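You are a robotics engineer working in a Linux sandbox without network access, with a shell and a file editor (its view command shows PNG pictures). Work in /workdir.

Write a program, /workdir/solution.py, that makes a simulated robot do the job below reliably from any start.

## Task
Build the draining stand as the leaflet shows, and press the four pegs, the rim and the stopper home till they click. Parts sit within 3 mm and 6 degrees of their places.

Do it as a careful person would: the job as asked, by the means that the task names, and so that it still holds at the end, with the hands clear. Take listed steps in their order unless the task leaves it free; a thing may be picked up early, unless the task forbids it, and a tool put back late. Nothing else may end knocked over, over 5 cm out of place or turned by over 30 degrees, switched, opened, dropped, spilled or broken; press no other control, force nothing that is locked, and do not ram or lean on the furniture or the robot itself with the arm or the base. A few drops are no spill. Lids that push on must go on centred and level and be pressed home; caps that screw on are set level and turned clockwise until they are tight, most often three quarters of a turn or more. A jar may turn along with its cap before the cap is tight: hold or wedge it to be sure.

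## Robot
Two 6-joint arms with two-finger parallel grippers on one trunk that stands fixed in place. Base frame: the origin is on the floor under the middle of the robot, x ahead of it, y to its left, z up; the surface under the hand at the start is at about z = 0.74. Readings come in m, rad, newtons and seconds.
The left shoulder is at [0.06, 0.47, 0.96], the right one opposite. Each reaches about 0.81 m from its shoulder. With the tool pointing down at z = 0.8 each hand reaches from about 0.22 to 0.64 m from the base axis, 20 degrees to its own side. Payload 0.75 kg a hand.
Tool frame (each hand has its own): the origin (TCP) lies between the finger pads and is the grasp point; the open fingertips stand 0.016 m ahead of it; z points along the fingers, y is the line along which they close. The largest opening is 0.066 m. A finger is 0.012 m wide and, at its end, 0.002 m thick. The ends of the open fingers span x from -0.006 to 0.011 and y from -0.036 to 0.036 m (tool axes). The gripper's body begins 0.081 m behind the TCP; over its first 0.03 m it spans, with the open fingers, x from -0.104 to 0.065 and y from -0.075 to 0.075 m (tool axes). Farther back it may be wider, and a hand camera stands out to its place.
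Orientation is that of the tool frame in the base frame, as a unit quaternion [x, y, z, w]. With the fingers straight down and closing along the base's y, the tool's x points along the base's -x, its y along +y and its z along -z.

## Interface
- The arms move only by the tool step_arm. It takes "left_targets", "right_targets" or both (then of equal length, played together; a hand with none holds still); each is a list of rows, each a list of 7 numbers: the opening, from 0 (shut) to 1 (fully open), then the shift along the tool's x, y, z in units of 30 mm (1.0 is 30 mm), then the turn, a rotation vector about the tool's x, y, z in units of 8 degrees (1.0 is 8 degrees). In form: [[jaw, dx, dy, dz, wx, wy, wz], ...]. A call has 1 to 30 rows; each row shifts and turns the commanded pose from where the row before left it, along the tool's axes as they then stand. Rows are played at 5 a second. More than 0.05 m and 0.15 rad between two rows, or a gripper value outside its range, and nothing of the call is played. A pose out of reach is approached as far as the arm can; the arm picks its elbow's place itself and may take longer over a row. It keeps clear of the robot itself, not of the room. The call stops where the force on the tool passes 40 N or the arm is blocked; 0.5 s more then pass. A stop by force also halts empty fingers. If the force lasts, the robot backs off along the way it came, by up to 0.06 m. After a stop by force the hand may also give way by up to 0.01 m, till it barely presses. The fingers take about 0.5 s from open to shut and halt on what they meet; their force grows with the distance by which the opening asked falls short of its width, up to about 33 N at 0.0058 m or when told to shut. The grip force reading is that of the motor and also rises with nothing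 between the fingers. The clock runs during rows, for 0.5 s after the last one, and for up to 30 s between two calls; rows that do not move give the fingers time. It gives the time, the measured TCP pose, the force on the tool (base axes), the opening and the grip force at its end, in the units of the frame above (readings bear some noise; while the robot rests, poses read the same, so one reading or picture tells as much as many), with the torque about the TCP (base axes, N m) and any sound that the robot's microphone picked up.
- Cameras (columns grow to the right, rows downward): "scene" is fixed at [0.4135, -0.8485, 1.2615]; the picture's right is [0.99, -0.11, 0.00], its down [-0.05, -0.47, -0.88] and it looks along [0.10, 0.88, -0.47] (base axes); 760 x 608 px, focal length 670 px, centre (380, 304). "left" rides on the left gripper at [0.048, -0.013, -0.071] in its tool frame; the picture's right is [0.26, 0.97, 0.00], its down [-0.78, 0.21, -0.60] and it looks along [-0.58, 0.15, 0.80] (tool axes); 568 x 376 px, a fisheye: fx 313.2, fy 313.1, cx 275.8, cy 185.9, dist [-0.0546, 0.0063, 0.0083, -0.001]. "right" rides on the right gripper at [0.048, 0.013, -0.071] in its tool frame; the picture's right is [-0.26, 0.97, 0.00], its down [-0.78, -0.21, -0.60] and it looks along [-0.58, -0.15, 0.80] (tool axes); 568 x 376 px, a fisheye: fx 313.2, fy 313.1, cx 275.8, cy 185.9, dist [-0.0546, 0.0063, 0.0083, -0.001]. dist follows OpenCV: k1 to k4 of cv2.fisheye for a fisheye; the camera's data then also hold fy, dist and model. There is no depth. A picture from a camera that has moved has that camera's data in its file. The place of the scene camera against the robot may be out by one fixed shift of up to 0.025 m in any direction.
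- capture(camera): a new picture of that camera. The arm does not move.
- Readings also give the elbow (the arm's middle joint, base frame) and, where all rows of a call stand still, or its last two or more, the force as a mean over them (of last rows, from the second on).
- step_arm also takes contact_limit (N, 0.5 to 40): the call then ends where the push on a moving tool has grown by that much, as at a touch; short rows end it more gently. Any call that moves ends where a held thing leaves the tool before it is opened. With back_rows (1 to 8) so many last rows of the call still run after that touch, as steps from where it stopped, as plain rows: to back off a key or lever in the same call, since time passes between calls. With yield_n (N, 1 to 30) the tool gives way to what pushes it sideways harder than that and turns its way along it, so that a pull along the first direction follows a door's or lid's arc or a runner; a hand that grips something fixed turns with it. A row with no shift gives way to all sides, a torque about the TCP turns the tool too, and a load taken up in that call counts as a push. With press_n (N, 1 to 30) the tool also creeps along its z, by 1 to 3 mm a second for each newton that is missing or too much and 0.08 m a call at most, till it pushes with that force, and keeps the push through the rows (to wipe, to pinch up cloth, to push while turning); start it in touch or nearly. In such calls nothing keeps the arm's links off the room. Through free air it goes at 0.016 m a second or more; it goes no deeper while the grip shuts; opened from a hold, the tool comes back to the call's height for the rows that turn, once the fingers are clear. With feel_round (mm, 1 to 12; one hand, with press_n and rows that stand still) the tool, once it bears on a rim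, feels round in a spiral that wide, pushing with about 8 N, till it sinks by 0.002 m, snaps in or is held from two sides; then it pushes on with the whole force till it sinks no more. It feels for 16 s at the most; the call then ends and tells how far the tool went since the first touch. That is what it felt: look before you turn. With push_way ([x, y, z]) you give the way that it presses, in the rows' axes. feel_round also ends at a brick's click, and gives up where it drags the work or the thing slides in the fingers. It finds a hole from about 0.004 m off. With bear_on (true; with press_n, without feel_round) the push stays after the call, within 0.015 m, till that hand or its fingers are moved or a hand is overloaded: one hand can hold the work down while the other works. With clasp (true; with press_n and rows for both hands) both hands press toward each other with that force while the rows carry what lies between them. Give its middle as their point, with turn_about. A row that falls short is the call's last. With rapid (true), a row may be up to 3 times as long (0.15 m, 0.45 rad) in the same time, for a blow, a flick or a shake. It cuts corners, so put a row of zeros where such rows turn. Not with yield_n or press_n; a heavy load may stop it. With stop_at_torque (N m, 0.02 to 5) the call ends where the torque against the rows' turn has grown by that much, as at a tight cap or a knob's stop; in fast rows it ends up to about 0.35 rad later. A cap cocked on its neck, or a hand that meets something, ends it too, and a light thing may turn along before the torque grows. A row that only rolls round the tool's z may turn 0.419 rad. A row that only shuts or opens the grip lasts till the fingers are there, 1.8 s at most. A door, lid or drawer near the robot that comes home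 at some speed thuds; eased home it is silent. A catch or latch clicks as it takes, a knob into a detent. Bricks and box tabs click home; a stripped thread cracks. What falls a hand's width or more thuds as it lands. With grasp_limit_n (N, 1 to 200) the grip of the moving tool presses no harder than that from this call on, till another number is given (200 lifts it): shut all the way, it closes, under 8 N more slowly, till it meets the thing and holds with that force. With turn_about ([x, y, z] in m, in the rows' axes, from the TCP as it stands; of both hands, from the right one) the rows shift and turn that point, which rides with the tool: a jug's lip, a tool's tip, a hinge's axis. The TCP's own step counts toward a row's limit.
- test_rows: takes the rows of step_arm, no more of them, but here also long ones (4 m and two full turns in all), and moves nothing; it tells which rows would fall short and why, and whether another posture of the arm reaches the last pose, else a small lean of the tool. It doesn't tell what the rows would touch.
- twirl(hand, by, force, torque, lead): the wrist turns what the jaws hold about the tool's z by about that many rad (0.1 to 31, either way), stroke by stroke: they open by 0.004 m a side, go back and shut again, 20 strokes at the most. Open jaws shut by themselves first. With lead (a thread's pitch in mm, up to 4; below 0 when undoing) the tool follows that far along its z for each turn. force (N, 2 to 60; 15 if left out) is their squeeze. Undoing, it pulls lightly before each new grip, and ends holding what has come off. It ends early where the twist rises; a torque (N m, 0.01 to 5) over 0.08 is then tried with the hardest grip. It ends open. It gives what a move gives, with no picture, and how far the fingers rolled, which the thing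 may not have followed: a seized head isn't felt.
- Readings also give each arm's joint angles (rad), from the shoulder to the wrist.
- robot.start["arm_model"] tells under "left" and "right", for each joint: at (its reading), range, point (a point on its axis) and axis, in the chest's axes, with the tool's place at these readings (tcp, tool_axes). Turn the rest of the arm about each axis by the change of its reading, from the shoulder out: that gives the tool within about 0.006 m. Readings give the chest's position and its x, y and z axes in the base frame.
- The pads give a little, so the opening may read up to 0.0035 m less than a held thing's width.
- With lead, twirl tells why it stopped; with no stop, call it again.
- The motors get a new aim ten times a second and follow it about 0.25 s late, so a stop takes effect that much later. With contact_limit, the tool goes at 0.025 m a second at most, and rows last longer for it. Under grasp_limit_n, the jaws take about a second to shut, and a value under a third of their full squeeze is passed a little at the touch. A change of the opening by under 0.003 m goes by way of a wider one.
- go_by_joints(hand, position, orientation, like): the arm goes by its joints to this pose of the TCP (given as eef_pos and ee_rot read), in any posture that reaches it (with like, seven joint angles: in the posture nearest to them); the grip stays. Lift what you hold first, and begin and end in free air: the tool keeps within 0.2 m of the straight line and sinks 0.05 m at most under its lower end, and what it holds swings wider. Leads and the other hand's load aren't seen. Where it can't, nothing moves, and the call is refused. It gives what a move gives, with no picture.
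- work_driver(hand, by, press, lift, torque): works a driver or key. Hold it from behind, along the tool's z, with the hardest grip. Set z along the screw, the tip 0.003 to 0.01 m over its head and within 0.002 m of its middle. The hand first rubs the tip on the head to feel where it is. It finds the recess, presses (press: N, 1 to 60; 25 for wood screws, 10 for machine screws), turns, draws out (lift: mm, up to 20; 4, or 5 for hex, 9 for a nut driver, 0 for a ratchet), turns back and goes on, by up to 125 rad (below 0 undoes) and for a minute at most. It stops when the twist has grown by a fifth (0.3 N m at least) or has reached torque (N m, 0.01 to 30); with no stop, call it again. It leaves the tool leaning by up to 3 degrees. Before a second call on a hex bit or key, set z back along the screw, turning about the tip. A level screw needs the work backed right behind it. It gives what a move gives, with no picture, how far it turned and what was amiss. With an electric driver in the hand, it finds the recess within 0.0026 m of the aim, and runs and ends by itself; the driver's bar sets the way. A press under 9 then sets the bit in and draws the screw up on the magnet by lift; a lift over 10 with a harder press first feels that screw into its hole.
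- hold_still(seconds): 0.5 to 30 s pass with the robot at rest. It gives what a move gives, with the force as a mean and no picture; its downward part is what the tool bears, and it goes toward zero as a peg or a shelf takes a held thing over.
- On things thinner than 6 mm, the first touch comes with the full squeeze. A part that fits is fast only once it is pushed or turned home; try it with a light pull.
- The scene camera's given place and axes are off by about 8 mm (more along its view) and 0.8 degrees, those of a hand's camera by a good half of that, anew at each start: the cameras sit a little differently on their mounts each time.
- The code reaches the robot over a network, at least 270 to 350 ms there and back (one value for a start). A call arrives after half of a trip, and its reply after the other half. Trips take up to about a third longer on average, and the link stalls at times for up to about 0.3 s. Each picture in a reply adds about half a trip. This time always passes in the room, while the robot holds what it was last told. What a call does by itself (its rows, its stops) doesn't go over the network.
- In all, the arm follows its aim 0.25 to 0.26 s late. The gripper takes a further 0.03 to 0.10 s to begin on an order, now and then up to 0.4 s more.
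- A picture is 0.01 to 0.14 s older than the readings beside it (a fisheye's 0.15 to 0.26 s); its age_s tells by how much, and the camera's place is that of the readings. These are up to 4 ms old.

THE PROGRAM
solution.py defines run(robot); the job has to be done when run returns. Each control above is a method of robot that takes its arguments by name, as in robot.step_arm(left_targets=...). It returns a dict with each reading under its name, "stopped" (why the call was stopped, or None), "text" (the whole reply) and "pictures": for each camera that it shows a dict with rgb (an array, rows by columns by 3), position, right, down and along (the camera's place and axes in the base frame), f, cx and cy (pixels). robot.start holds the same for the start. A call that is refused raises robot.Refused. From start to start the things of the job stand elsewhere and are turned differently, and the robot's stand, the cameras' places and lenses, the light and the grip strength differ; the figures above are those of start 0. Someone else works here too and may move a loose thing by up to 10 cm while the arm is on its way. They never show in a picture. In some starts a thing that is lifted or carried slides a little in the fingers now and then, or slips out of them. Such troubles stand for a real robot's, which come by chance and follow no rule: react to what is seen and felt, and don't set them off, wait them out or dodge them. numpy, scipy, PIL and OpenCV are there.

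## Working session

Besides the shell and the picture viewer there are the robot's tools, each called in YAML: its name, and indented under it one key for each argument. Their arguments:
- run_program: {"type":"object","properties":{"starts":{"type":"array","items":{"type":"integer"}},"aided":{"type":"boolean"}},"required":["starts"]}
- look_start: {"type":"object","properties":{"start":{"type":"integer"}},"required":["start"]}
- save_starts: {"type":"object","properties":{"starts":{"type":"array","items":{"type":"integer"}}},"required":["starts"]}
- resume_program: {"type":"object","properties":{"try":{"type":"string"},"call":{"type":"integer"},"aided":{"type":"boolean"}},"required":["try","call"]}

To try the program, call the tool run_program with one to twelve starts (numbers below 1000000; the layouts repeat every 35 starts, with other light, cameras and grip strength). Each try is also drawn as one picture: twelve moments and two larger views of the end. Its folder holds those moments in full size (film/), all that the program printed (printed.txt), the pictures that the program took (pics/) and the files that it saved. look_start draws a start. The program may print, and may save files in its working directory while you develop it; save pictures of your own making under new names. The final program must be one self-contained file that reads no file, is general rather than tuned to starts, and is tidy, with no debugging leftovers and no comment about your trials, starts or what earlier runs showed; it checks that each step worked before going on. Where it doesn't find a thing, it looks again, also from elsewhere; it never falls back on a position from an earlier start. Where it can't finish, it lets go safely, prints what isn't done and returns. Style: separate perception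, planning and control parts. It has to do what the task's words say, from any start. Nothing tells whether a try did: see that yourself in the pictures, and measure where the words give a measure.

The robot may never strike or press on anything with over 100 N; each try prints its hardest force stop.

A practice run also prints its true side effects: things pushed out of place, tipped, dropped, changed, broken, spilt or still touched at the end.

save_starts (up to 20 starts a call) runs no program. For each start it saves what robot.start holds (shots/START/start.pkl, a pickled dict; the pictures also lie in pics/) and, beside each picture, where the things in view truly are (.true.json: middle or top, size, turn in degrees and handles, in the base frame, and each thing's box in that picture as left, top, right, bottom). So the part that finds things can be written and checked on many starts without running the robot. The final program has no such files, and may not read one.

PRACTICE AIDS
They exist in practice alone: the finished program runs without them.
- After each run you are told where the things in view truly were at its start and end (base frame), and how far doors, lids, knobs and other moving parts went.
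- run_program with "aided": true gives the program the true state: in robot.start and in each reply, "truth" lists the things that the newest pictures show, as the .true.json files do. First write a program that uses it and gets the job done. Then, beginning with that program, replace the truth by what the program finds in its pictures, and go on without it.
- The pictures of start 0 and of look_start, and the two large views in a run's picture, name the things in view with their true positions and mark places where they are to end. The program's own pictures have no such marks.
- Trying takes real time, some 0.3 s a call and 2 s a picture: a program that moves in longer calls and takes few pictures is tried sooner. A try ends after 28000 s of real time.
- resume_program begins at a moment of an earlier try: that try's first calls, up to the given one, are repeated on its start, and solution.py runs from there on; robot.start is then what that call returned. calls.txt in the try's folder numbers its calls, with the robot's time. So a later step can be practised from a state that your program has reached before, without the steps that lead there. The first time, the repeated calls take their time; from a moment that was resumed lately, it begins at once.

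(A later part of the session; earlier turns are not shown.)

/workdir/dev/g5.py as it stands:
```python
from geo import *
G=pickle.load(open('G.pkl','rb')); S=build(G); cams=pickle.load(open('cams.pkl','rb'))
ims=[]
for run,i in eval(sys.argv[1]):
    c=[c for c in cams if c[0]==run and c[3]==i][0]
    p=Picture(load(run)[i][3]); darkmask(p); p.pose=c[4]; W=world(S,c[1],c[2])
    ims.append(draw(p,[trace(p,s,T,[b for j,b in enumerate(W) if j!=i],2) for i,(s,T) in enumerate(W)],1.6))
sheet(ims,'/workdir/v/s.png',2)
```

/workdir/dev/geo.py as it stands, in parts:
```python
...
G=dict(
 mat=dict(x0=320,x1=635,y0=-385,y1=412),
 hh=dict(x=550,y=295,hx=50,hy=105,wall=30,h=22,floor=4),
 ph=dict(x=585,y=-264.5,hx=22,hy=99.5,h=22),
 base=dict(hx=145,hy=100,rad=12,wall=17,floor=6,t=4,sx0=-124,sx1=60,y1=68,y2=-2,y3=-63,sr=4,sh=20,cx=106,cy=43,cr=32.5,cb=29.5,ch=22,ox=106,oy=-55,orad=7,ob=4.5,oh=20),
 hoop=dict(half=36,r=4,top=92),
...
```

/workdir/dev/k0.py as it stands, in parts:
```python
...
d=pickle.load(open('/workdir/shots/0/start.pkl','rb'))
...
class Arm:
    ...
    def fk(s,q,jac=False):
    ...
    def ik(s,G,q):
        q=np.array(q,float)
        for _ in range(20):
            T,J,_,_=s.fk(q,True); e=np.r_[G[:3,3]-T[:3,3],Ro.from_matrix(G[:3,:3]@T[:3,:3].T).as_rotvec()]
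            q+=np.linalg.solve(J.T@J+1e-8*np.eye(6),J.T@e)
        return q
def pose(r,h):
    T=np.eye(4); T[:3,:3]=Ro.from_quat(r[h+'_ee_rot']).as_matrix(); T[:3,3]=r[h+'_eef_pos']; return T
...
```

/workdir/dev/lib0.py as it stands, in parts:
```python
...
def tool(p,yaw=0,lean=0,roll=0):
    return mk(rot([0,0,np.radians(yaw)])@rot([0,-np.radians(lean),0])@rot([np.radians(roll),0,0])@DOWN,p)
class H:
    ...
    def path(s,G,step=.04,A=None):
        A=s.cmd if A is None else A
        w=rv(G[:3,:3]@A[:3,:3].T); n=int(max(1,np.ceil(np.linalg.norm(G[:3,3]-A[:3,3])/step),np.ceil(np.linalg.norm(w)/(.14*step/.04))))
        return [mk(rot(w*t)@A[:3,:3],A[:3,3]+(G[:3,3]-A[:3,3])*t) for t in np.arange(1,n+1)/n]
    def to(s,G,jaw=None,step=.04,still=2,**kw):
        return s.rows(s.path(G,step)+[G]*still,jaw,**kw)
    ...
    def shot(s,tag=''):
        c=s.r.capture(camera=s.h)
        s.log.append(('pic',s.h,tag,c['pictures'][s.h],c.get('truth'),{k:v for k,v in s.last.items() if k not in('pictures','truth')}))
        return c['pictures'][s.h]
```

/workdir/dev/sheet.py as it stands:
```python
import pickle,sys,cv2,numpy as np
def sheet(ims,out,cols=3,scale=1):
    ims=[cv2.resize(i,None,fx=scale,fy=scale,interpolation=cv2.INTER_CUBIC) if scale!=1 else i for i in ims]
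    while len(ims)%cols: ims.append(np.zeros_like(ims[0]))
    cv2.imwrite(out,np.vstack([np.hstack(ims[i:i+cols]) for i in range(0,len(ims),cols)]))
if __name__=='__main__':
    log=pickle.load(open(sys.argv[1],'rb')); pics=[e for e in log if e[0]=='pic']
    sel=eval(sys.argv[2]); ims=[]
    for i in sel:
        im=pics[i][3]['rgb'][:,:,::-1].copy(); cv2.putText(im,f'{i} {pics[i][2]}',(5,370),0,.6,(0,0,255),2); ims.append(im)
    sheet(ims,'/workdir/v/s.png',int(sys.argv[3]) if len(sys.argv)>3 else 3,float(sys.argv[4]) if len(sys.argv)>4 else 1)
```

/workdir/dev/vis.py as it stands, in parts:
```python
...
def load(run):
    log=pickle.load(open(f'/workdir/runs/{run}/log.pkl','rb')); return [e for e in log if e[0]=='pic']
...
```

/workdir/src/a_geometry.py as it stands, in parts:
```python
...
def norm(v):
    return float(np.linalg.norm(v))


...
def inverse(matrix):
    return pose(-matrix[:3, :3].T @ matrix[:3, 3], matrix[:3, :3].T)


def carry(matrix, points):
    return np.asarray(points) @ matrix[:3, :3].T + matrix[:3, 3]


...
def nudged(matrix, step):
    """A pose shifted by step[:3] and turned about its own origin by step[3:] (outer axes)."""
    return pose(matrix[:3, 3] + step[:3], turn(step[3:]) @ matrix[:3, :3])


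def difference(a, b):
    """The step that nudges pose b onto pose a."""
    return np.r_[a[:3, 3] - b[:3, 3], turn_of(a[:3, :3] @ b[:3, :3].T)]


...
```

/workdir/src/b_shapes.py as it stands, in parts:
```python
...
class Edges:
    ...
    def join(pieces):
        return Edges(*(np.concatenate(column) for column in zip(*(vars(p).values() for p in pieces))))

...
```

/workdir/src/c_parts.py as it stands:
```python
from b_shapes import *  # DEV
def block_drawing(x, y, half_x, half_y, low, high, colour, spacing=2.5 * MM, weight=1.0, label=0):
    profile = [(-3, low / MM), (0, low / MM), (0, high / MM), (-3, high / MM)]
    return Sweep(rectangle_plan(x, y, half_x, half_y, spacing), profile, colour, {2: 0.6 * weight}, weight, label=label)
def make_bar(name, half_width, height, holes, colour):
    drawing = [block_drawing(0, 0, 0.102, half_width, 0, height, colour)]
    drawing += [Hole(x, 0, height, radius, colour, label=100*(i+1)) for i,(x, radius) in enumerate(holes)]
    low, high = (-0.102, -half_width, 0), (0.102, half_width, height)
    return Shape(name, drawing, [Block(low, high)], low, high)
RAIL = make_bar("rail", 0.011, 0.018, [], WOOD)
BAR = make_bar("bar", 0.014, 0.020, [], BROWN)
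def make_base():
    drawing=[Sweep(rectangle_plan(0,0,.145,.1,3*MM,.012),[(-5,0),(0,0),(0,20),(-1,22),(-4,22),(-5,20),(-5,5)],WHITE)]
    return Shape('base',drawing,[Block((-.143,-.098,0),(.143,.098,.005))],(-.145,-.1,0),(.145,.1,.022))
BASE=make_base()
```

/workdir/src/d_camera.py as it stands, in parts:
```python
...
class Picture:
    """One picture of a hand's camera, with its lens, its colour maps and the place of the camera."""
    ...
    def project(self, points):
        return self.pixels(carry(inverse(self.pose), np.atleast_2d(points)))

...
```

View /workdir/v/s.png

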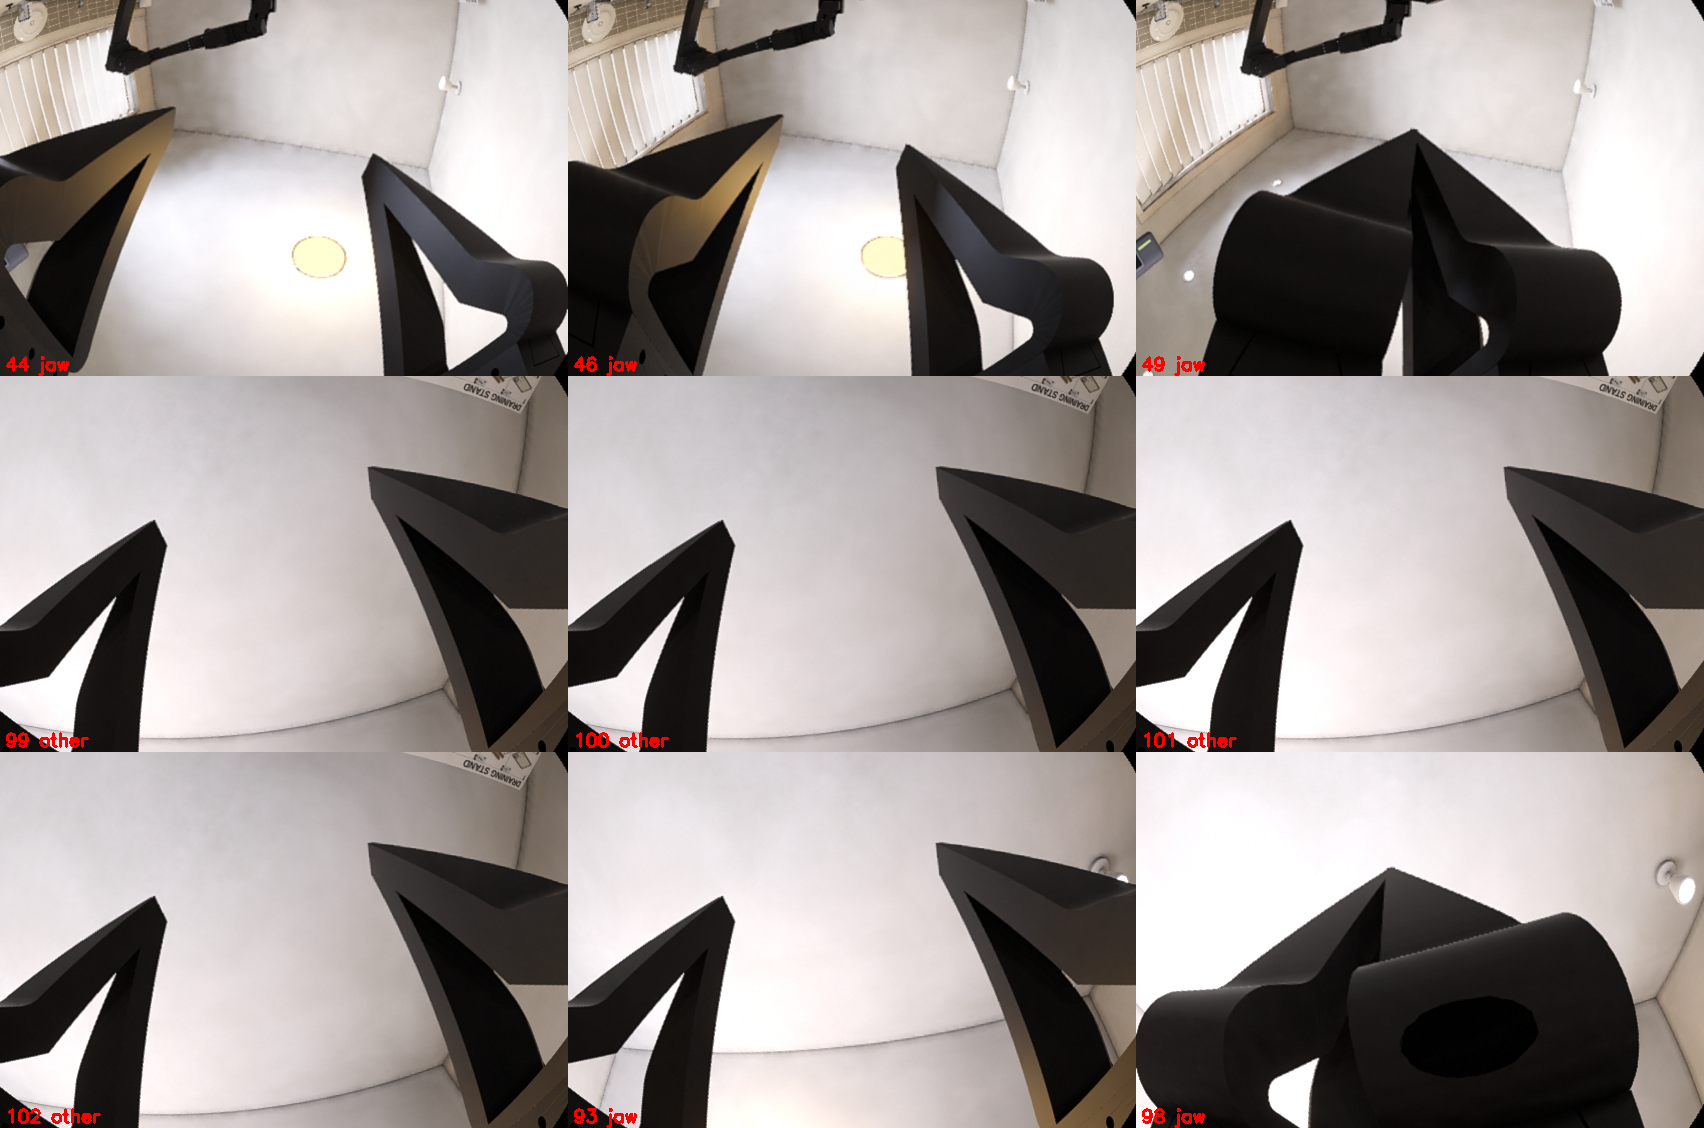

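```bash
cd /workdir/dev; rm ../v/s.png; python3 g5.py "[('005_start8',i) for i in (6,3,18)]+[('006_start15',72)]"
```

```text
(no output)
```

View /workdir/v/s.png

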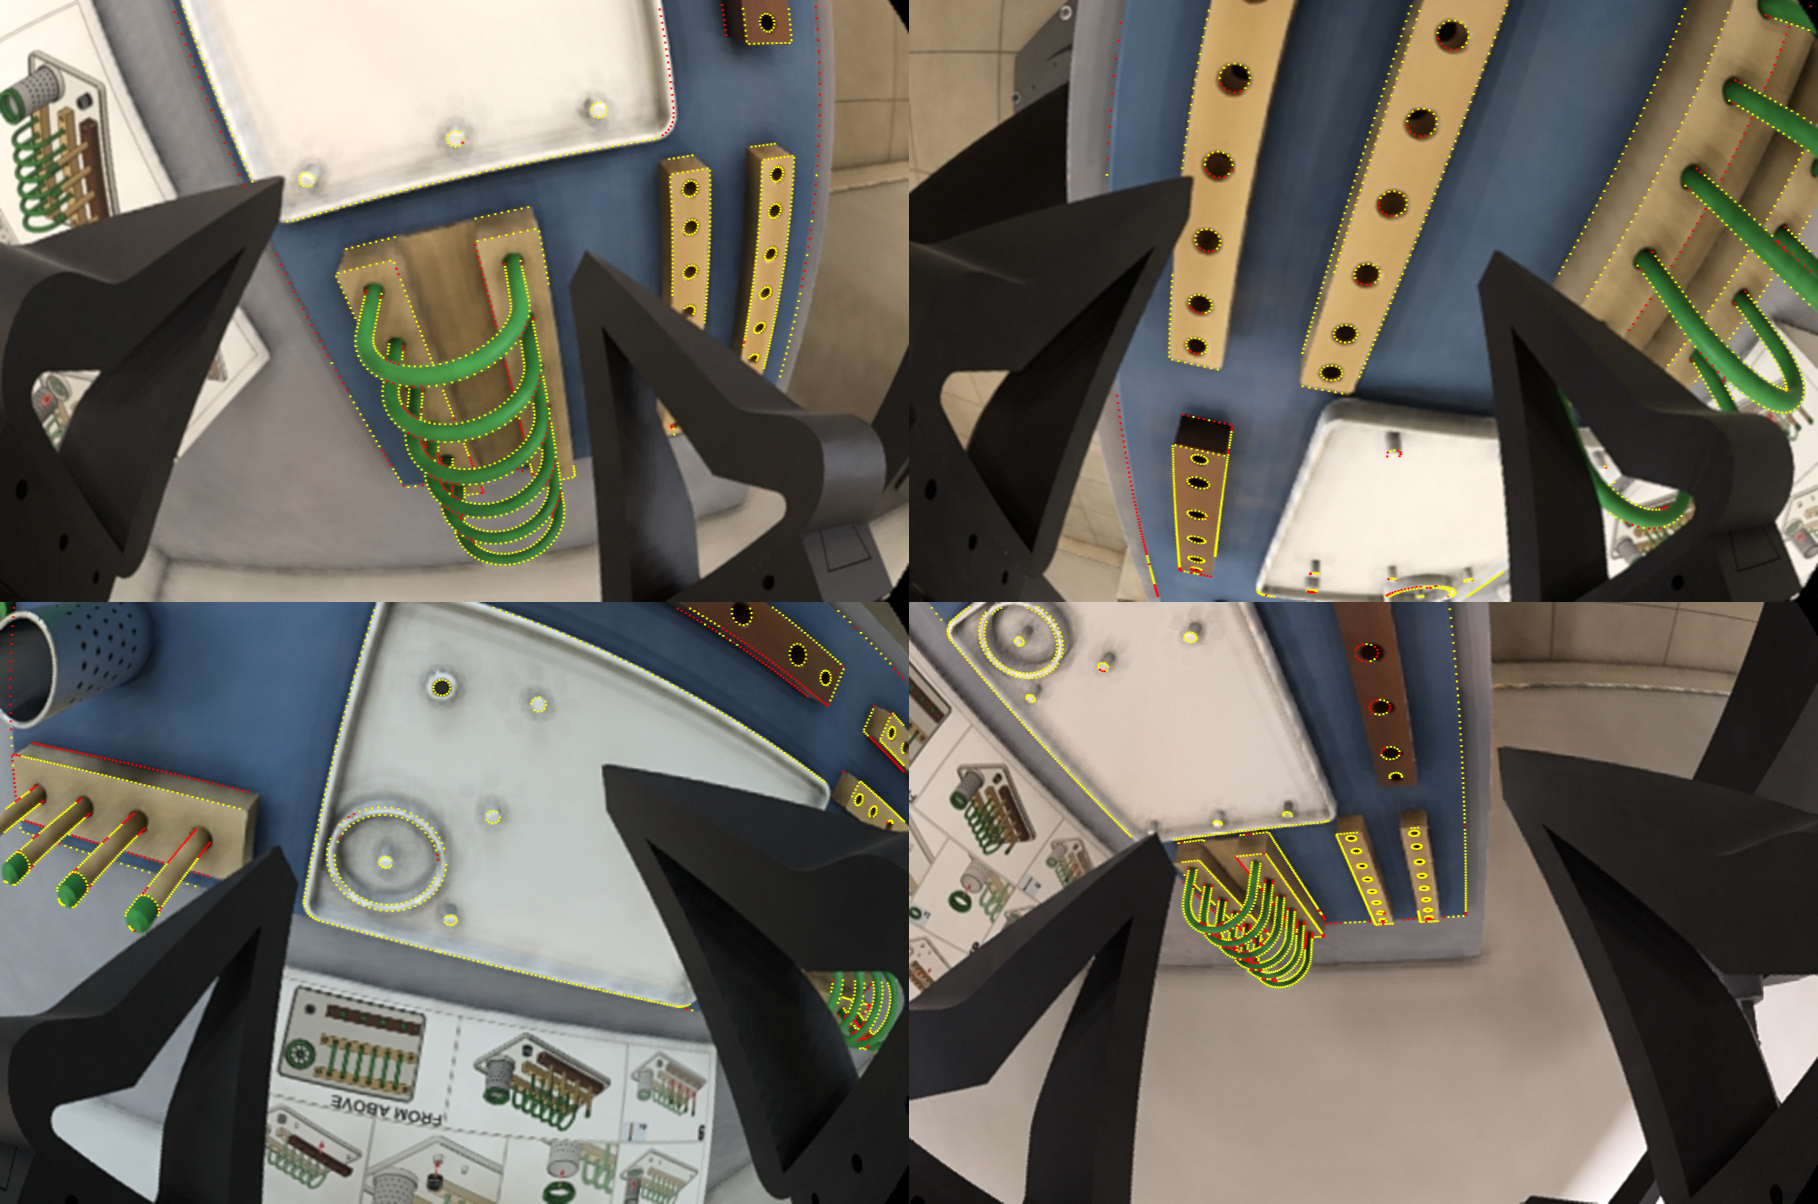

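```bash
cd /workdir/dev; cat > em.py <<'E'
from vis import *
from k0 import Arm, pose as rpose
from scipy.optimize import least_squares
cams=pickle.load(open('cams.pkl','rb'))
for run,s in(('006_start15',15),('006_start8',8)):
  st=pickle.load(open(f'/workdir/shots/{s}/start.pkl','rb')); log=pickle.load(open(f'/workdir/runs/{run}/log.pkl','rb'))
  pics=[];cmd=[]
  for e in log:
    if e[0]=='move': c=e[2]
    else: pics.append(e);cmd.append(c)
  for h in('left','right'):
    A=Arm(st['arm_model'][h]); M=inverse(rpose(st,h))@Picture(st['pictures'][h]).told
    D=[]
    for c in cams:
        if c[0]==run and pics[c[3]][1]==h and pics[c[3]][2][0]=='r':
            e=pics[c[3]]; told=pose(e[3]['position'],Rotation.from_matrix(np.array([e[3][k] for k in('right','down','along')]).T).as_matrix())
            q=A.ik(told@inverse(M),np.array(e[5][h+'_joint angles'])[[0,1,3,4,5,6]]); D.append((q,c[4],A.ik(cmd[c[3]],q)-q))
    if len(D)<10: continue
    def grav(q):
        T,J,ax,pt=A.fk(q,True); ms=[(0.8,(pt[1]+pt[2])/2,2),(0.8,(pt[2]+pt[4])/2,4),(1.0,T[:3,3]-.11*T[:3,2],6)]
        return np.array([sum(np.cross(c-pt[j],[0,0,-9.8*m])@ax[j] for m,c,k in ms if j<k) for j in range(6)])
    g=[grav(d[0]) for d in D]
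    for name,use in(('mount',[0]),('+off',[0,1]),('+sag',[0,1,2]),('+lash',[0,1,2,3]),('+scale',[0,1,2,3,4]),('+world',[0,1,2,3,5]),('off+sag+scale',[0,1,2,4])):
        def res(x,raw=False):
            X=np.zeros((6,6)); X[use]=x.reshape(-1,6); r=[]
            for (q,T,e),gg in zip(D,g):
                P=nudged(np.eye(4),X[5])@A.fk(q+X[1]+X[2]*gg*.1+X[3]*np.tanh(e/.002)+X[4]*(q-[.6,.4,1.3,0,1.2,.6]))@nudged(np.eye(4),X[0])@M; r.append(difference(T,P))
            r=np.array(r)
            return (r,X) if raw else np.r_[(r*[1e3,1e3,1e3,200,200,200]).ravel(),x*10]
        x=least_squares(res,np.zeros(6*len(use)),loss='soft_l1').x; r,X=res(x,True)
        print(run,h,name,len(D),'rms mm',1.48*np.median(np.abs(r[:,:3]),0)*1000,'deg',1.48*np.median(np.abs(r[:,3:]),0)/DEG)
        if name in('+sag','+scale'): print((X[use]*1000).round(1))
E
python3 em.py
```

```text
006_start15 left mount 36 rms mm [3.0673 4.2385 2.1396] deg [2.293  1.6359 0.831 ]
006_start15 left +off 36 rms mm [1.0307 0.6412 0.655 ] deg [0.1142 0.1019 0.0856]
006_start15 left +sag 36 rms mm [0.9532 0.6732 0.8781] deg [0.1086 0.1102 0.075 ]
[[  2.8   1.3  -0.8  -1.9 -13.9  -3.3]
 [-27.   -7.6  -5.9  73.9 -10.1   3.3]
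 [  0.   -4.5  49.4  10.7 -50.6   0. ]]
006_start15 left +lash 36 rms mm [0.9883 0.5815 0.7562] deg [0.0814 0.0895 0.0537]
006_start15 left +scale 36 rms mm [0.4415 0.5792 0.6554] deg [0.1029 0.097  0.0788]
[[   2.5    0.9   -0.9   -1.9  -13.7   -3.3]
 [ -28.    25.4  -12.1   73.6  -10.8    3.3]
 [   0.   -48.1   72.5   -1.8 -160.6    0.1]
 [   0.2   -0.1    0.1    0.7   -0.    -0.8]
 [   3.8   14.1  -10.6    1.   -10.7    1.4]]
006_start15 left +world 36 rms mm [0.2724 0.5675 0.5536] deg [0.0813 0.0828 0.0356]
006_start15 left off+sag+scale 36 rms mm [0.4372 0.6132 0.638 ] deg [0.1102 0.0948 0.1023]
006_start15 right mount 30 rms mm [3.349  2.6535 1.2196] deg [0.9077 1.0189 0.6352]
006_start15 right +off 30 rms mm [1.0165 1.2211 0.7631] deg [0.1269 0.1724 0.1589]
006_start15 right +sag 30 rms mm [1.1087 1.2266 0.6503] deg [0.1612 0.1675 0.1138]
[[ -4.4   2.4   6.   -1.6 -10.  -24.3]
 [ 11.2 -14.4  24.6  -9.3 -40.2 -24.3]
 [ -0.    7.1 -25.7  66.2  74.9   0.1]]
006_start15 right +lash 30 rms mm [1.1836 1.2057 0.6243] deg [0.1672 0.1537 0.1366]
006_start15 right +scale 30 rms mm [1.0487 0.8602 0.6744] deg [0.17   0.1598 0.0916]
[[ -4.6   2.5   5.3  -0.8  -9.6 -24. ]
 [ 11.2 -10.5  47.8  -8.3 -40.4 -24. ]
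 [ -0.    3.1 -74.6  -7.5   1.7   0.1]
 [  0.3   0.5   0.    0.4   3.2   0.9]
 [ -0.8  -8.3 -12.9  -4.1 -12.1   2.2]]
006_start15 right +world 30 rms mm [1.0051 0.5415 0.3627] deg [0.0829 0.1169 0.1261]
006_start15 right off+sag+scale 30 rms mm [1.0428 0.9154 0.6724] deg [0.1629 0.1811 0.0808]
006_start8 left mount 35 rms mm [1.9185 2.252  1.1428] deg [0.6128 0.7038 0.1403]
006_start8 left +off 35 rms mm [0.6115 1.6121 0.5915] deg [0.1429 0.1278 0.1086]
006_start8 left +sag 35 rms mm [0.3962 1.8867 0.5494] deg [0.1881 0.113  0.0795]
[[  5.8   0.8  -3.8   1.1  -2.6  -5.7]
 [  5.9 -12.4  14.8   2.4 -19.2   5.7]
 [ -0.    8.  -17.4  69.8 -24.2   0.2]]
006_start8 left +lash 35 rms mm [0.5104 1.6306 0.568 ] deg [0.1554 0.1313 0.0739]
006_start8 left +scale 35 rms mm [0.5614 1.5097 0.5725] deg [0.1732 0.1178 0.0873]
[[  5.5   0.9  -3.7   0.8  -2.8  -5.9]
 [  5.1 -10.   25.6   2.9 -19.2   5.9]
 [  0.    3.8 -41.4  12.1 -32.9   0.2]
 [  0.2   0.4  -0.8   0.5  -0.7  -0.5]
 [  3.    3.   -0.2  -3.6   0.    1.2]]
006_start8 left +world 35 rms mm [0.4473 0.486  0.2676] deg [0.0748 0.0586 0.056 ]
006_start8 left off+sag+scale 35 rms mm [0.5944 1.5125 0.599 ] deg [0.1785 0.094  0.0913]
```

```bash
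cd /workdir
cat > solution.py <<'E'
import sys; sys.path.insert(0,'/workdir/dev')
from lib0 import *
def run(robot):
    log=[]; L=H(robot,'left',log); R=H(robot,'right',log)
    R.to(tool([.36,-.3,1.0])); R.to(tool([.42,-.16,1.03],90,55))
    for yaw in(0,-90,-135):
        L.to(tool([.42,.11,.95],yaw)); R.shot('other')
    L.to(tool([.42,.11,.95],0)); L.to(tool([.42,.11,.95],90));R.shot('other')
    R.to(tool([.42,-.04,1.0],90,55))
    L.to(tool([.42,.11,.98],90));R.shot('other')
    L.to(tool([.42,.11,.98],0));R.shot('other')
    L.to(tool([.35,.47,1.0]))
    R.to(tool([.36,-.3,1.0]))
    for p,yaw,lean in(([.36,-.3,.84],0,20),([.38,-.3,.82],0,40),([.42,-.3,.83],-30,10),([.45,-.28,.80],0,0),([.45,-.28,.86],60,0),([.45,-.33,.90],90,30),([.5,-.33,.90],0,0),([.59,-.34,.92],0,10),([.57,-.35,.88],30,20),([.59,-.31,.80],-10,20),([.57,-.33,.80],30,20),([.5,-.33,.95],30,20),([.5,-.2,.92],30,20),([.54,-.16,.88],0,0),([.48,-.16,.88],40,30),([.40,-.16,.86],0,40),([.395,-.105,.80],0,0),([.38,-.105,.80],30,30)):
        R.to(tool(p,yaw,lean),still=4); R.shot('r')
    pickle.dump(log,open('log.pkl','wb'))
E
```

```text
(no output)
```

run_program:
  starts: [15]

```text
start 15: the program ran to its end; ended at 98 s after 54 calls; force stops 0; side effects: none; picture: runs/007_start15/film.png
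truly, at the start (base frame, m): draining base middle [0.575, 0.115, 0.763], turned -90.0 degrees; plate rail middle [0.415, 0.38, 0.761], turned -90.0 degrees; plate rail middle [0.47, 0.38, 0.761], turned -90.0 degrees; peg bar middle [0.42, 0.115, 0.762], turned -90.0 degrees; plate hoop middle [0.6, 0.485, 0.802], turned -90.0 degrees; plate hoop middle [0.6, 0.449, 0.802], turned -90.0 degrees; plate hoop middle [0.6, 0.413, 0.802], turned -90.0 degrees; plate hoop middle [0.6, 0.377, 0.802], turned -90.0 degrees; plate hoop middle [0.6, 0.341, 0.802], turned -90.0 degrees; plate hoop middle [0.6, 0.305, 0.802], turned -90.0 degrees; drain grid middle [0.395, -0.105, 0.756], turned 59.0 degrees; cutlery sleeve middle [0.54, -0.161, 0.794], turned -11.0 degrees; glass peg middle [0.635, -0.097, 0.806], turned -90.0 degrees; glass peg middle [0.635, -0.142, 0.806], turned -90.0 degrees; glass peg middle [0.635, -0.187, 0.806], turned -90.0 degrees; glass peg middle [0.635, -0.232, 0.806], turned -90.0 degrees
truly, at the end (base frame, m): draining base middle [0.575, 0.115, 0.763], turned -90.0 degrees; plate rail middle [0.415, 0.38, 0.761], turned -90.0 degrees; plate rail middle [0.47, 0.38, 0.761], turned -90.0 degrees; peg bar middle [0.42, 0.115, 0.762], turned -90.0 degrees; plate hoop middle [0.6, 0.485, 0.802], turned -90.0 degrees; plate hoop middle [0.6, 0.449, 0.802], turned -90.0 degrees; plate hoop middle [0.6, 0.413, 0.802], turned -90.0 degrees; plate hoop middle [0.6, 0.377, 0.802], turned -90.0 degrees; plate hoop middle [0.6, 0.341, 0.802], turned -90.0 degrees; plate hoop middle [0.6, 0.305, 0.802], turned -90.0 degrees; drain grid middle [0.395, -0.105, 0.756], turned 59.0 degrees; cutlery sleeve middle [0.54, -0.161, 0.794], turned -11.0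 degrees; glass peg middle [0.635, -0.097, 0.806], turned -90.0 degrees; glass peg middle [0.635, -0.142, 0.806], turned -90.0 degrees; glass peg middle [0.635, -0.187, 0.806], turned -90.0 degrees; glass peg middle [0.635, -0.232, 0.806], turned -90.0 degrees
```

```bash
cd /workdir; python3 dev/sheet.py runs/007_start15/log.pkl "[0,1,2,3,4,5,7,15,20]" 3
```

```text
(no output)
```

View /workdir/v/s.png

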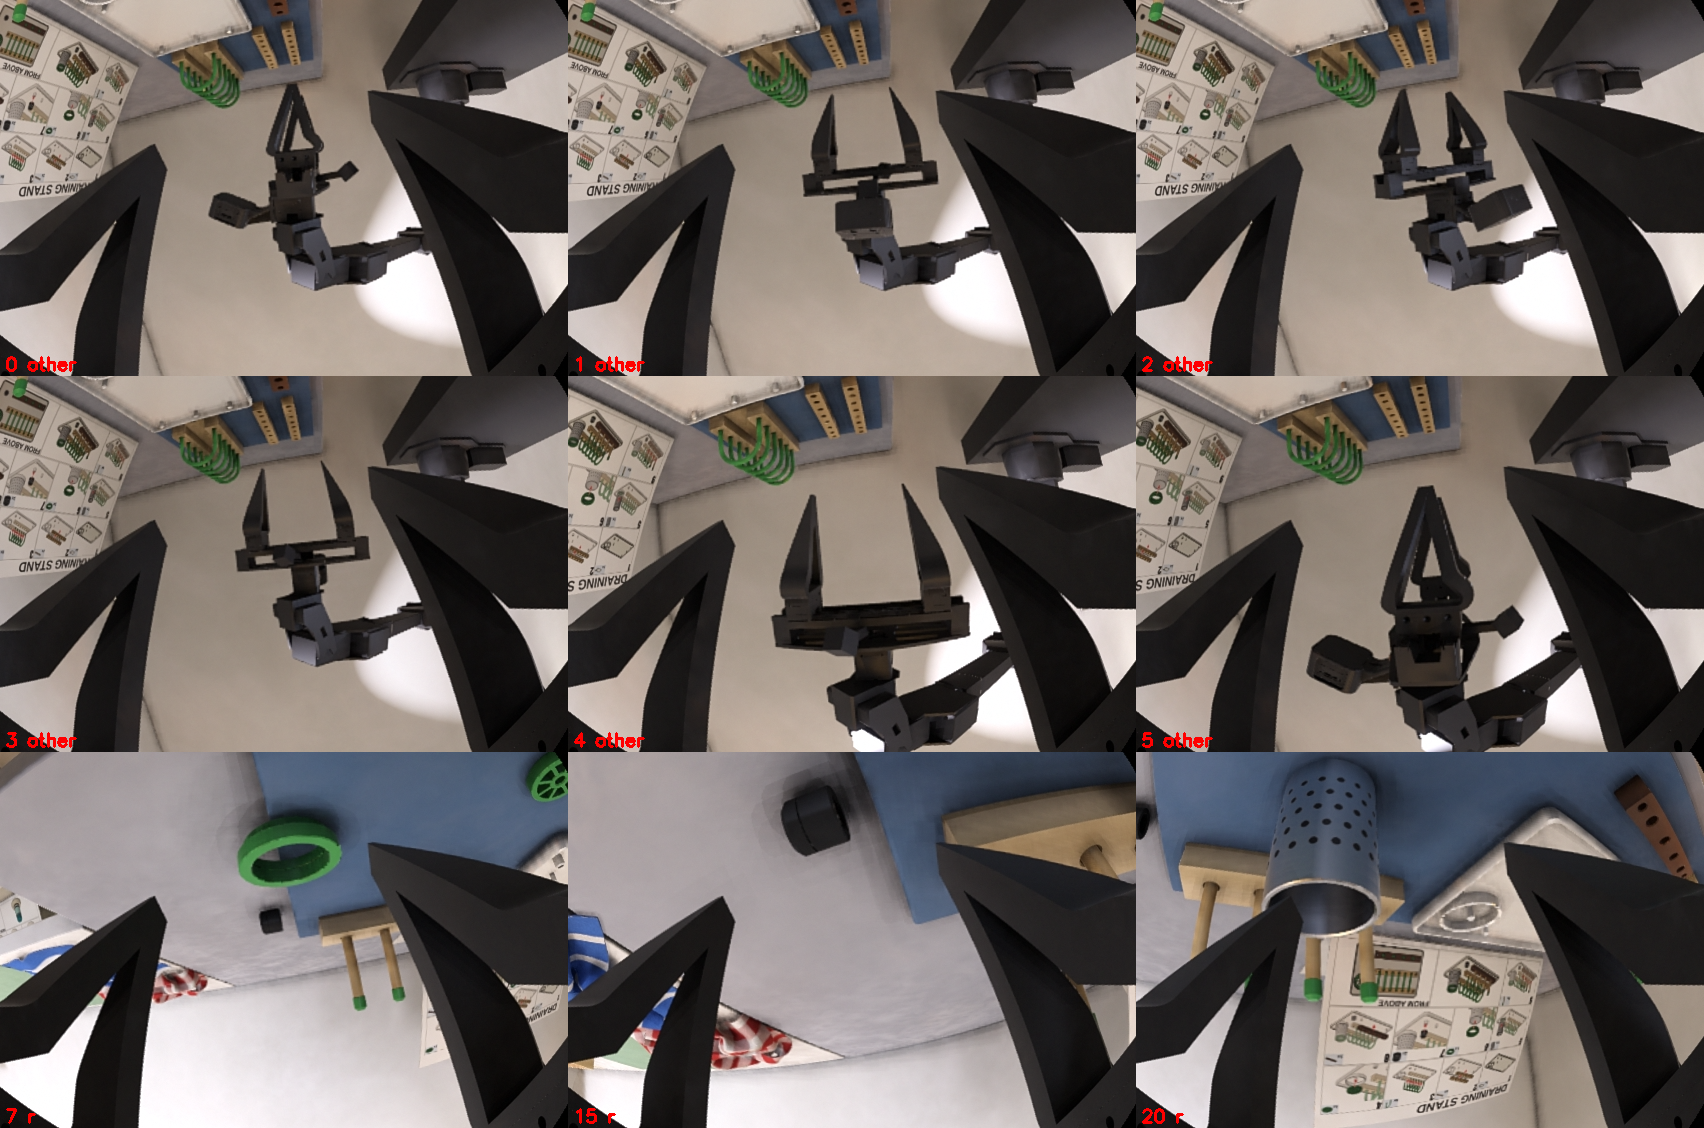

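```bash
cd /workdir/dev; cat > g6.py <<'E'
from vis import *
from k0 import pose as rpose
pics=load('007_start15')
def crop(i,x,y,w=140,h=110,s=3.5,g=1):
    im=pics[i][3]['rgb'][y:y+h,x:x+w,::-1]; im=(255*(im/255.)**g).astype(np.uint8)
    return cv2.resize(im,(490,385),interpolation=cv2.INTER_CUBIC)
ims=[crop(15,178,15,g=.5),crop(16,170,30,280,220,g=.5),crop(7,220,45,g=.8)]
# gripper on planes of its own frame
def plane(i,ax,off):
    p=Picture(pics[i][3]); T=rpose(pics[i][5],'left')
    a=np.arange(-.11,.11,.00045)[:490]; z=np.arange(-.2,.03,.0006)[:385]; A,Z=np.meshgrid(a,z)
    P=np.zeros(A.shape+(3,)); P[...,ax]=A; P[...,2]=Z; P[...,1-ax]=off
    u=p.project(carry(T,P.reshape(-1,3))).reshape(A.shape+(2,)).astype(np.float32)
    im=cv2.remap((255*(p.rgb[:,:,::-1]/255.)**.6).astype(np.uint8),u,None,cv2.INTER_CUBIC)
    for aa in np.arange(-.1,.11,.01):
        for zz in np.arange(-.2,.03,.01): cv2.circle(im,(int((aa+.11)/.00045),int((zz+.2)/.0006)),2 if abs(aa)<1e-6 or abs(zz)<1e-6 or abs(zz+.1)<1e-6 else 1,(0,0,255),-1)
    im=cv2.resize(im,(490,385))
    return im
ims+=[plane(5,0,0),plane(5,0,-.036),plane(4,1,0)]
sheet(ims,'/workdir/v/s.png',3)
E
python3 g6.py
```

```text
(no output)
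```

View /workdir/v/s.png

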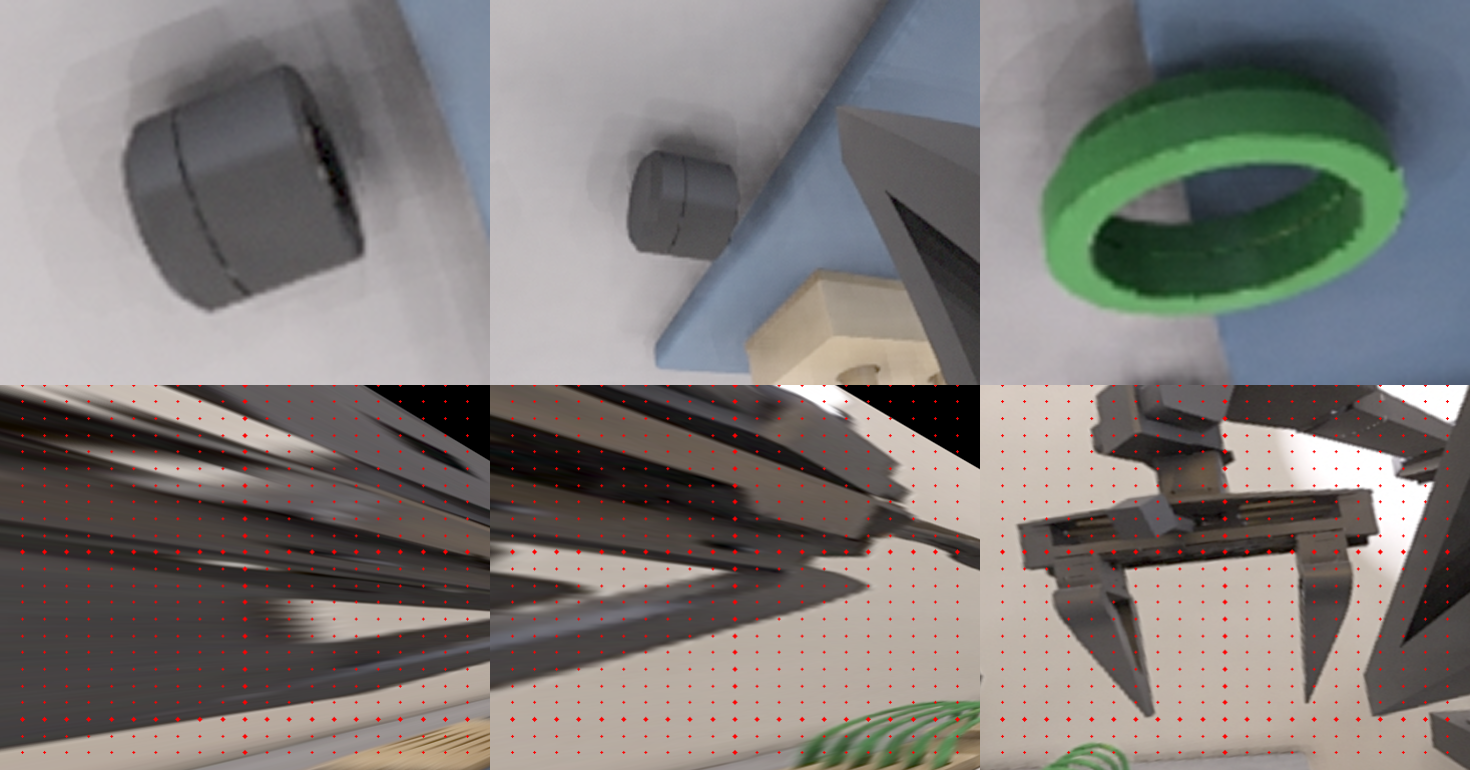

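```bash
cd /workdir; cat > src/e_kinematics.py <<'E'
from a_geometry import *  # DEV
# ======================================================================================
# The arm's kinematics, and how its true place differs from its readings.
# ======================================================================================

MOVING_JOINTS = [0, 1, 3, 4, 5, 6]


def about_z(angle):
    c, s, one, zero = np.cos(angle), np.sin(angle), np.ones_like(angle), np.zeros_like(angle)
    return np.stack([c, -s, zero, s, c, zero, zero, zero, one], axis=-1).reshape(np.shape(angle) + (3, 3))


def about_y(angle):
    c, s, one, zero = np.cos(angle), np.sin(angle), np.ones_like(angle), np.zeros_like(angle)
    return np.stack([c, zero, s, zero, one, zero, -s, zero, c], axis=-1).reshape(np.shape(angle) + (3, 3))


class Chain:
    """A waist, a shoulder, an elbow and a spherical wrist, measured from the robot's arm model."""

    def __init__(self, model, chest):
        angles, points, axes = (np.array(model[key], float)[MOVING_JOINTS] for key in ("at", "point", "axis"))
        self.limits = np.array(model["range"], float)[MOVING_JOINTS]
        self.sense = np.sign(axes[0, 2])
        self.shoulder = points[1] + chest
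        upper = points[2] - points[1]
        self.upper, self.fore, self.hand = norm(upper), norm(points[4] - points[2]), norm(model["tcp"] - points[4])
        self.crook = np.arctan2(upper @ about_z(self.sense * angles[0])[:, 0], upper[2]) - angles[1]

    def links(self, joints):
        """The elbow, the wrist and the tool's pose."""
        waist = about_z(self.sense * joints[0])
        forearm = waist @ about_y(joints[1] + joints[2])
        elbow = self.shoulder + self.upper * (waist @ about_y(joints[1] + self.crook))[:, 2]
        wrist = elbow + self.fore * forearm[:, 2]
        tool = forearm @ about_z(self.sense * joints[3]) @ about_y(joints[4]) @ about_z(self.sense * joints[5])
        return elbow, wrist, pose(wrist + self.hand * tool[:, 2], tool)

    def forward(self, joints):
        return self.links(joints)[2]

    def backward(self, tools):
        """The joints for one pose or many (elbow up, wrist bent down); NaN where they are out of reach."""
        way = tools[..., :3, 3] - self.hand * tools[..., :3, 2] - self.shoulder
        span = np.linalg.norm(way, axis=-1)
        cosine = (span ** 2 - self.upper ** 2 - self.fore ** 2) / (2 * self.upper * self.fore)
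        bend = np.arccos(np.where(np.abs(cosine) <= 1, cosine, np.nan))
        waist = np.arctan2(way[..., 1], way[..., 0])
        lift = np.arctan2(np.hypot(way[..., 0], way[..., 1]), way[..., 2]) \
            - np.arctan2(self.fore * np.sin(bend), self.upper + self.fore * np.cos(bend))
        rest = np.swapaxes(about_z(waist) @ about_y(lift + bend), -1, -2) @ tools[..., :3, :3]
        roll = np.arctan2(rest[..., 1, 2], rest[..., 0, 2])
        pitch = np.arccos(np.clip(rest[..., 2, 2], -1, 1))
        spin = np.arctan2(rest[..., 2, 1], -rest[..., 2, 0])
        return np.stack([self.sense * waist, lift - self.crook, bend + self.crook,
                         self.sense * roll, pitch, self.sense * spin], axis=-1)

    def jacobian(self, joints):
        here = self.forward(joints)
        return np.array([difference(self.forward(joints + 1e-5 * axis), here) for axis in np.eye(6)]).T / 1e-5
E
cd dev; cat > fr.py <<'E'
from vis import *
from e_kinematics import *
from k0 import pose as rpose
for run,s in(('006_start15',15),('006_start8',8)):
  st=pickle.load(open(f'/workdir/shots/{s}/start.pkl','rb')); log=pickle.load(open(f'/workdir/runs/{run}/log.pkl','rb'))
  for h in('left','right'):
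    C=Chain(st['arm_model'][h],np.array(st['chest position'])); prev=rpose(st,h); D=[]; dj=[]
    for e in log:
        if e[0]=='move' and e[1]==h:
            qc=C.backward(e[2]); q=C.backward(rpose(e[3],h)); qm=np.array(e[3][h+'_joint angles'])[MOVING_JOINTS]
            back=C.backward(nudged(e[2],difference(prev,e[2])*.05)); prev=e[2]
            if np.abs(q-qm).max()<.02: D.append((qc-q,qc-back,q,C.links(q))); dj.append(q-qm)
    E=np.array([d[0] for d in D])*1000; V=np.array([d[1] for d in D])*1000
    print(run,h,len(D),'reading resid',np.mean(dj,0)*1000,np.std(dj,0)*1000, C.upper,C.fore,C.hand,C.crook)
    reach=np.array([np.hypot(*(d[3][1]-C.shoulder)[:2]) for d in D])
    for j in range(6):
        o=[]
        for sg in(1,-1):
            m=V[:,j]*sg>3
            if m.sum()>3:
                k=np.polyfit(reach[m]-.5,E[m,j],1); o.append(f'{sg:+d}: n{m.sum():2d} med {np.median(E[m,j]):6.1f} sd {E[m,j].std():4.1f} slope/0.1m {k[0]/10:5.1f} res {np.std(E[m,j]-np.polyval(k,reach[m]-.5)):4.1f}')
        print('  j',j,' | '.join(o))
E
python3 fr.py
```

```text
006_start15 left 51 reading resid [ 0.2662  0.0798  0.3449  0.1673 -0.4211  0.5113] [0.7379 1.8433 3.5476 1.8812 1.5068 2.848 ] 0.30584769085281643 0.29995608011840663 0.19981851766040104 0.19603286813979284
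  j 0 +1: n16 med   -0.5 sd 63.4 slope/0.1m  25.7 res 60.4 | -1: n18 med   -5.2 sd 147.3 slope/0.1m   0.5 res 147.3
  j 1 +1: n26 med    5.0 sd 289.0 slope/0.1m -219.8 res 241.8 | -1: n 9 med  -24.8 sd 260.4 slope/0.1m 205.5 res 223.5
  j 2 +1: n13 med    6.0 sd 58.6 slope/0.1m  42.4 res 50.1 | -1: n28 med   -6.9 sd 205.6 slope/0.1m 207.1 res 139.3
  j 3 +1: n17 med   11.7 sd 439.8 slope/0.1m 271.9 res 409.6 | -1: n16 med    6.5 sd 1099.1 slope/0.1m -538.1 res 1040.1
  j 4 +1: n34 med    3.5 sd 212.8 slope/0.1m -152.6 res 176.6 | -1: n 9 med   -4.1 sd  4.9 slope/0.1m   0.3 res  4.9
  j 5 +1: n21 med    3.6 sd 1256.2 slope/0.1m -489.4 res 1187.7 | -1: n27 med   -1.4 sd 756.2 slope/0.1m -572.1 res 502.1
006_start15 right 56 reading resid [-0.048  -0.3518  0.963  -0.025  -0.6658  1.0215] [0.8755 0.9156 1.3619 2.4051 1.5841 2.4623] 0.3058411352320024 0.2999414276154596 0.19970866280659935 0.19612974256722776
  j 0 +1: n21 med    1.9 sd 58.9 slope/0.1m -68.7 res 29.2 | -1: n23 med   -0.4 sd 328.1 slope/0.1m 167.6 res 254.6
  j 1 +1: n33 med    9.3 sd 175.0 slope/0.1m -126.6 res 94.9 | -1: n 9 med  -22.1 sd 10.9 slope/0.1m  -3.4 res 10.6
  j 2 +1: n11 med   10.3 sd  4.1 slope/0.1m   4.9 res  2.5 | -1: n31 med   -2.6 sd 142.6 slope/0.1m 116.7 res 59.4
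  j 3 +1: n28 med    0.4 sd 1406.8 slope/0.1m -1107.4 res 943.5 | -1: n17 med   -4.5 sd 51.7 slope/0.1m -43.3 res 24.5
  j 4 +1: n34 med   -2.7 sd 263.2 slope/0.1m -77.3 res 246.5 | -1: n13 med   -8.5 sd  3.2 slope/0.1m  -3.3 res  2.8
  j 5 +1: n20 med    5.1 sd 644.2 slope/0.1m 556.2 res 305.7 | -1: n25 med   -4.6 sd 1509.5 slope/0.1m 932.9 res 1136.4
006_start8 left 42 reading resid [-0.0139 -0.068   0.0885 -0.0238 -0.2712  0.7801] [0.6761 0.9206 1.6361 2.2346 1.5524 2.3128] 0.3058055100877027 0.300022882460655 0.19971492182608688 0.19582825019014174
  j 0 +1: n14 med    2.3 sd  1.8 slope/0.1m  -1.8 res  1.6 | -1: n17 med   -1.0 sd 91.7 slope/0.1m -25.5 res 89.8
  j 1 +1: n23 med    7.0 sd  6.9 slope/0.1m  -4.4 res  6.6 | -1: n10 med  -27.9 sd 49.2 slope/0.1m   7.4 res 49.1
  j 2 +1: n14 med    6.2 sd 74.9 slope/0.1m -23.8 res 73.4 | -1: n25 med   -4.4 sd  5.8 slope/0.1m   5.1 res  5.2
  j 3 +1: n16 med   -0.7 sd  9.9 slope/0.1m  -0.3 res  9.9 | -1: n16 med   -5.4 sd 862.7 slope/0.1m 365.4 res 830.2
  j 4 +1: n29 med    2.6 sd  5.5 slope/0.1m  -3.3 res  5.2 | -1: n10 med   -3.1 sd  3.6 slope/0.1m   1.1 res  3.6
  j 5 +1: n18 med    8.0 sd 1054.5 slope/0.1m -740.7 res 972.2 | -1: n24 med   -0.0 sd  7.3 slope/0.1m  -1.4 res  7.3
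006_start8 right 56 reading resid [-0.1078 -0.0335  0.3616 -0.2772 -0.2773  1.0049] [0.7496 1.1009 1.5782 2.1485 1.6882 2.2941] 0.3058592650223302 0.29998368288958654 0.19970923864458548 0.19588796463564115
  j 0 +1: n21 med    2.9 sd 57.2 slope/0.1m -66.9 res 28.3 | -1: n23 med   -0.9 sd 324.5 slope/0.1m 167.7 res 250.4
  j 1 +1: n33 med    7.3 sd 175.0 slope/0.1m -126.5 res 95.5 | -1: n 9 med  -26.5 sd  9.8 slope/0.1m   2.7 res  9.7
  j 2 +1: n11 med    9.7 sd  3.9 slope/0.1m  -1.3 res  3.8 | -1: n31 med   -2.8 sd 142.1 slope/0.1m 116.1 res 60.2
  j 3 +1: n28 med    1.3 sd 1402.6 slope/0.1m -1113.2 res 938.1 | -1: n17 med   -2.8 sd 53.3 slope/0.1m -43.6 res 27.2
  j 4 +1: n34 med   -2.4 sd 262.9 slope/0.1m -77.8 res 246.0 | -1: n14 med  -12.3 sd  4.3 slope/0.1m  -2.9 res  3.7
  j 5 +1: n21 med    5.2 sd 625.9 slope/0.1m 417.6 res 416.9 | -1: n24 med   -2.7 sd 961.2 slope/0.1m 561.2 res 790.6
```

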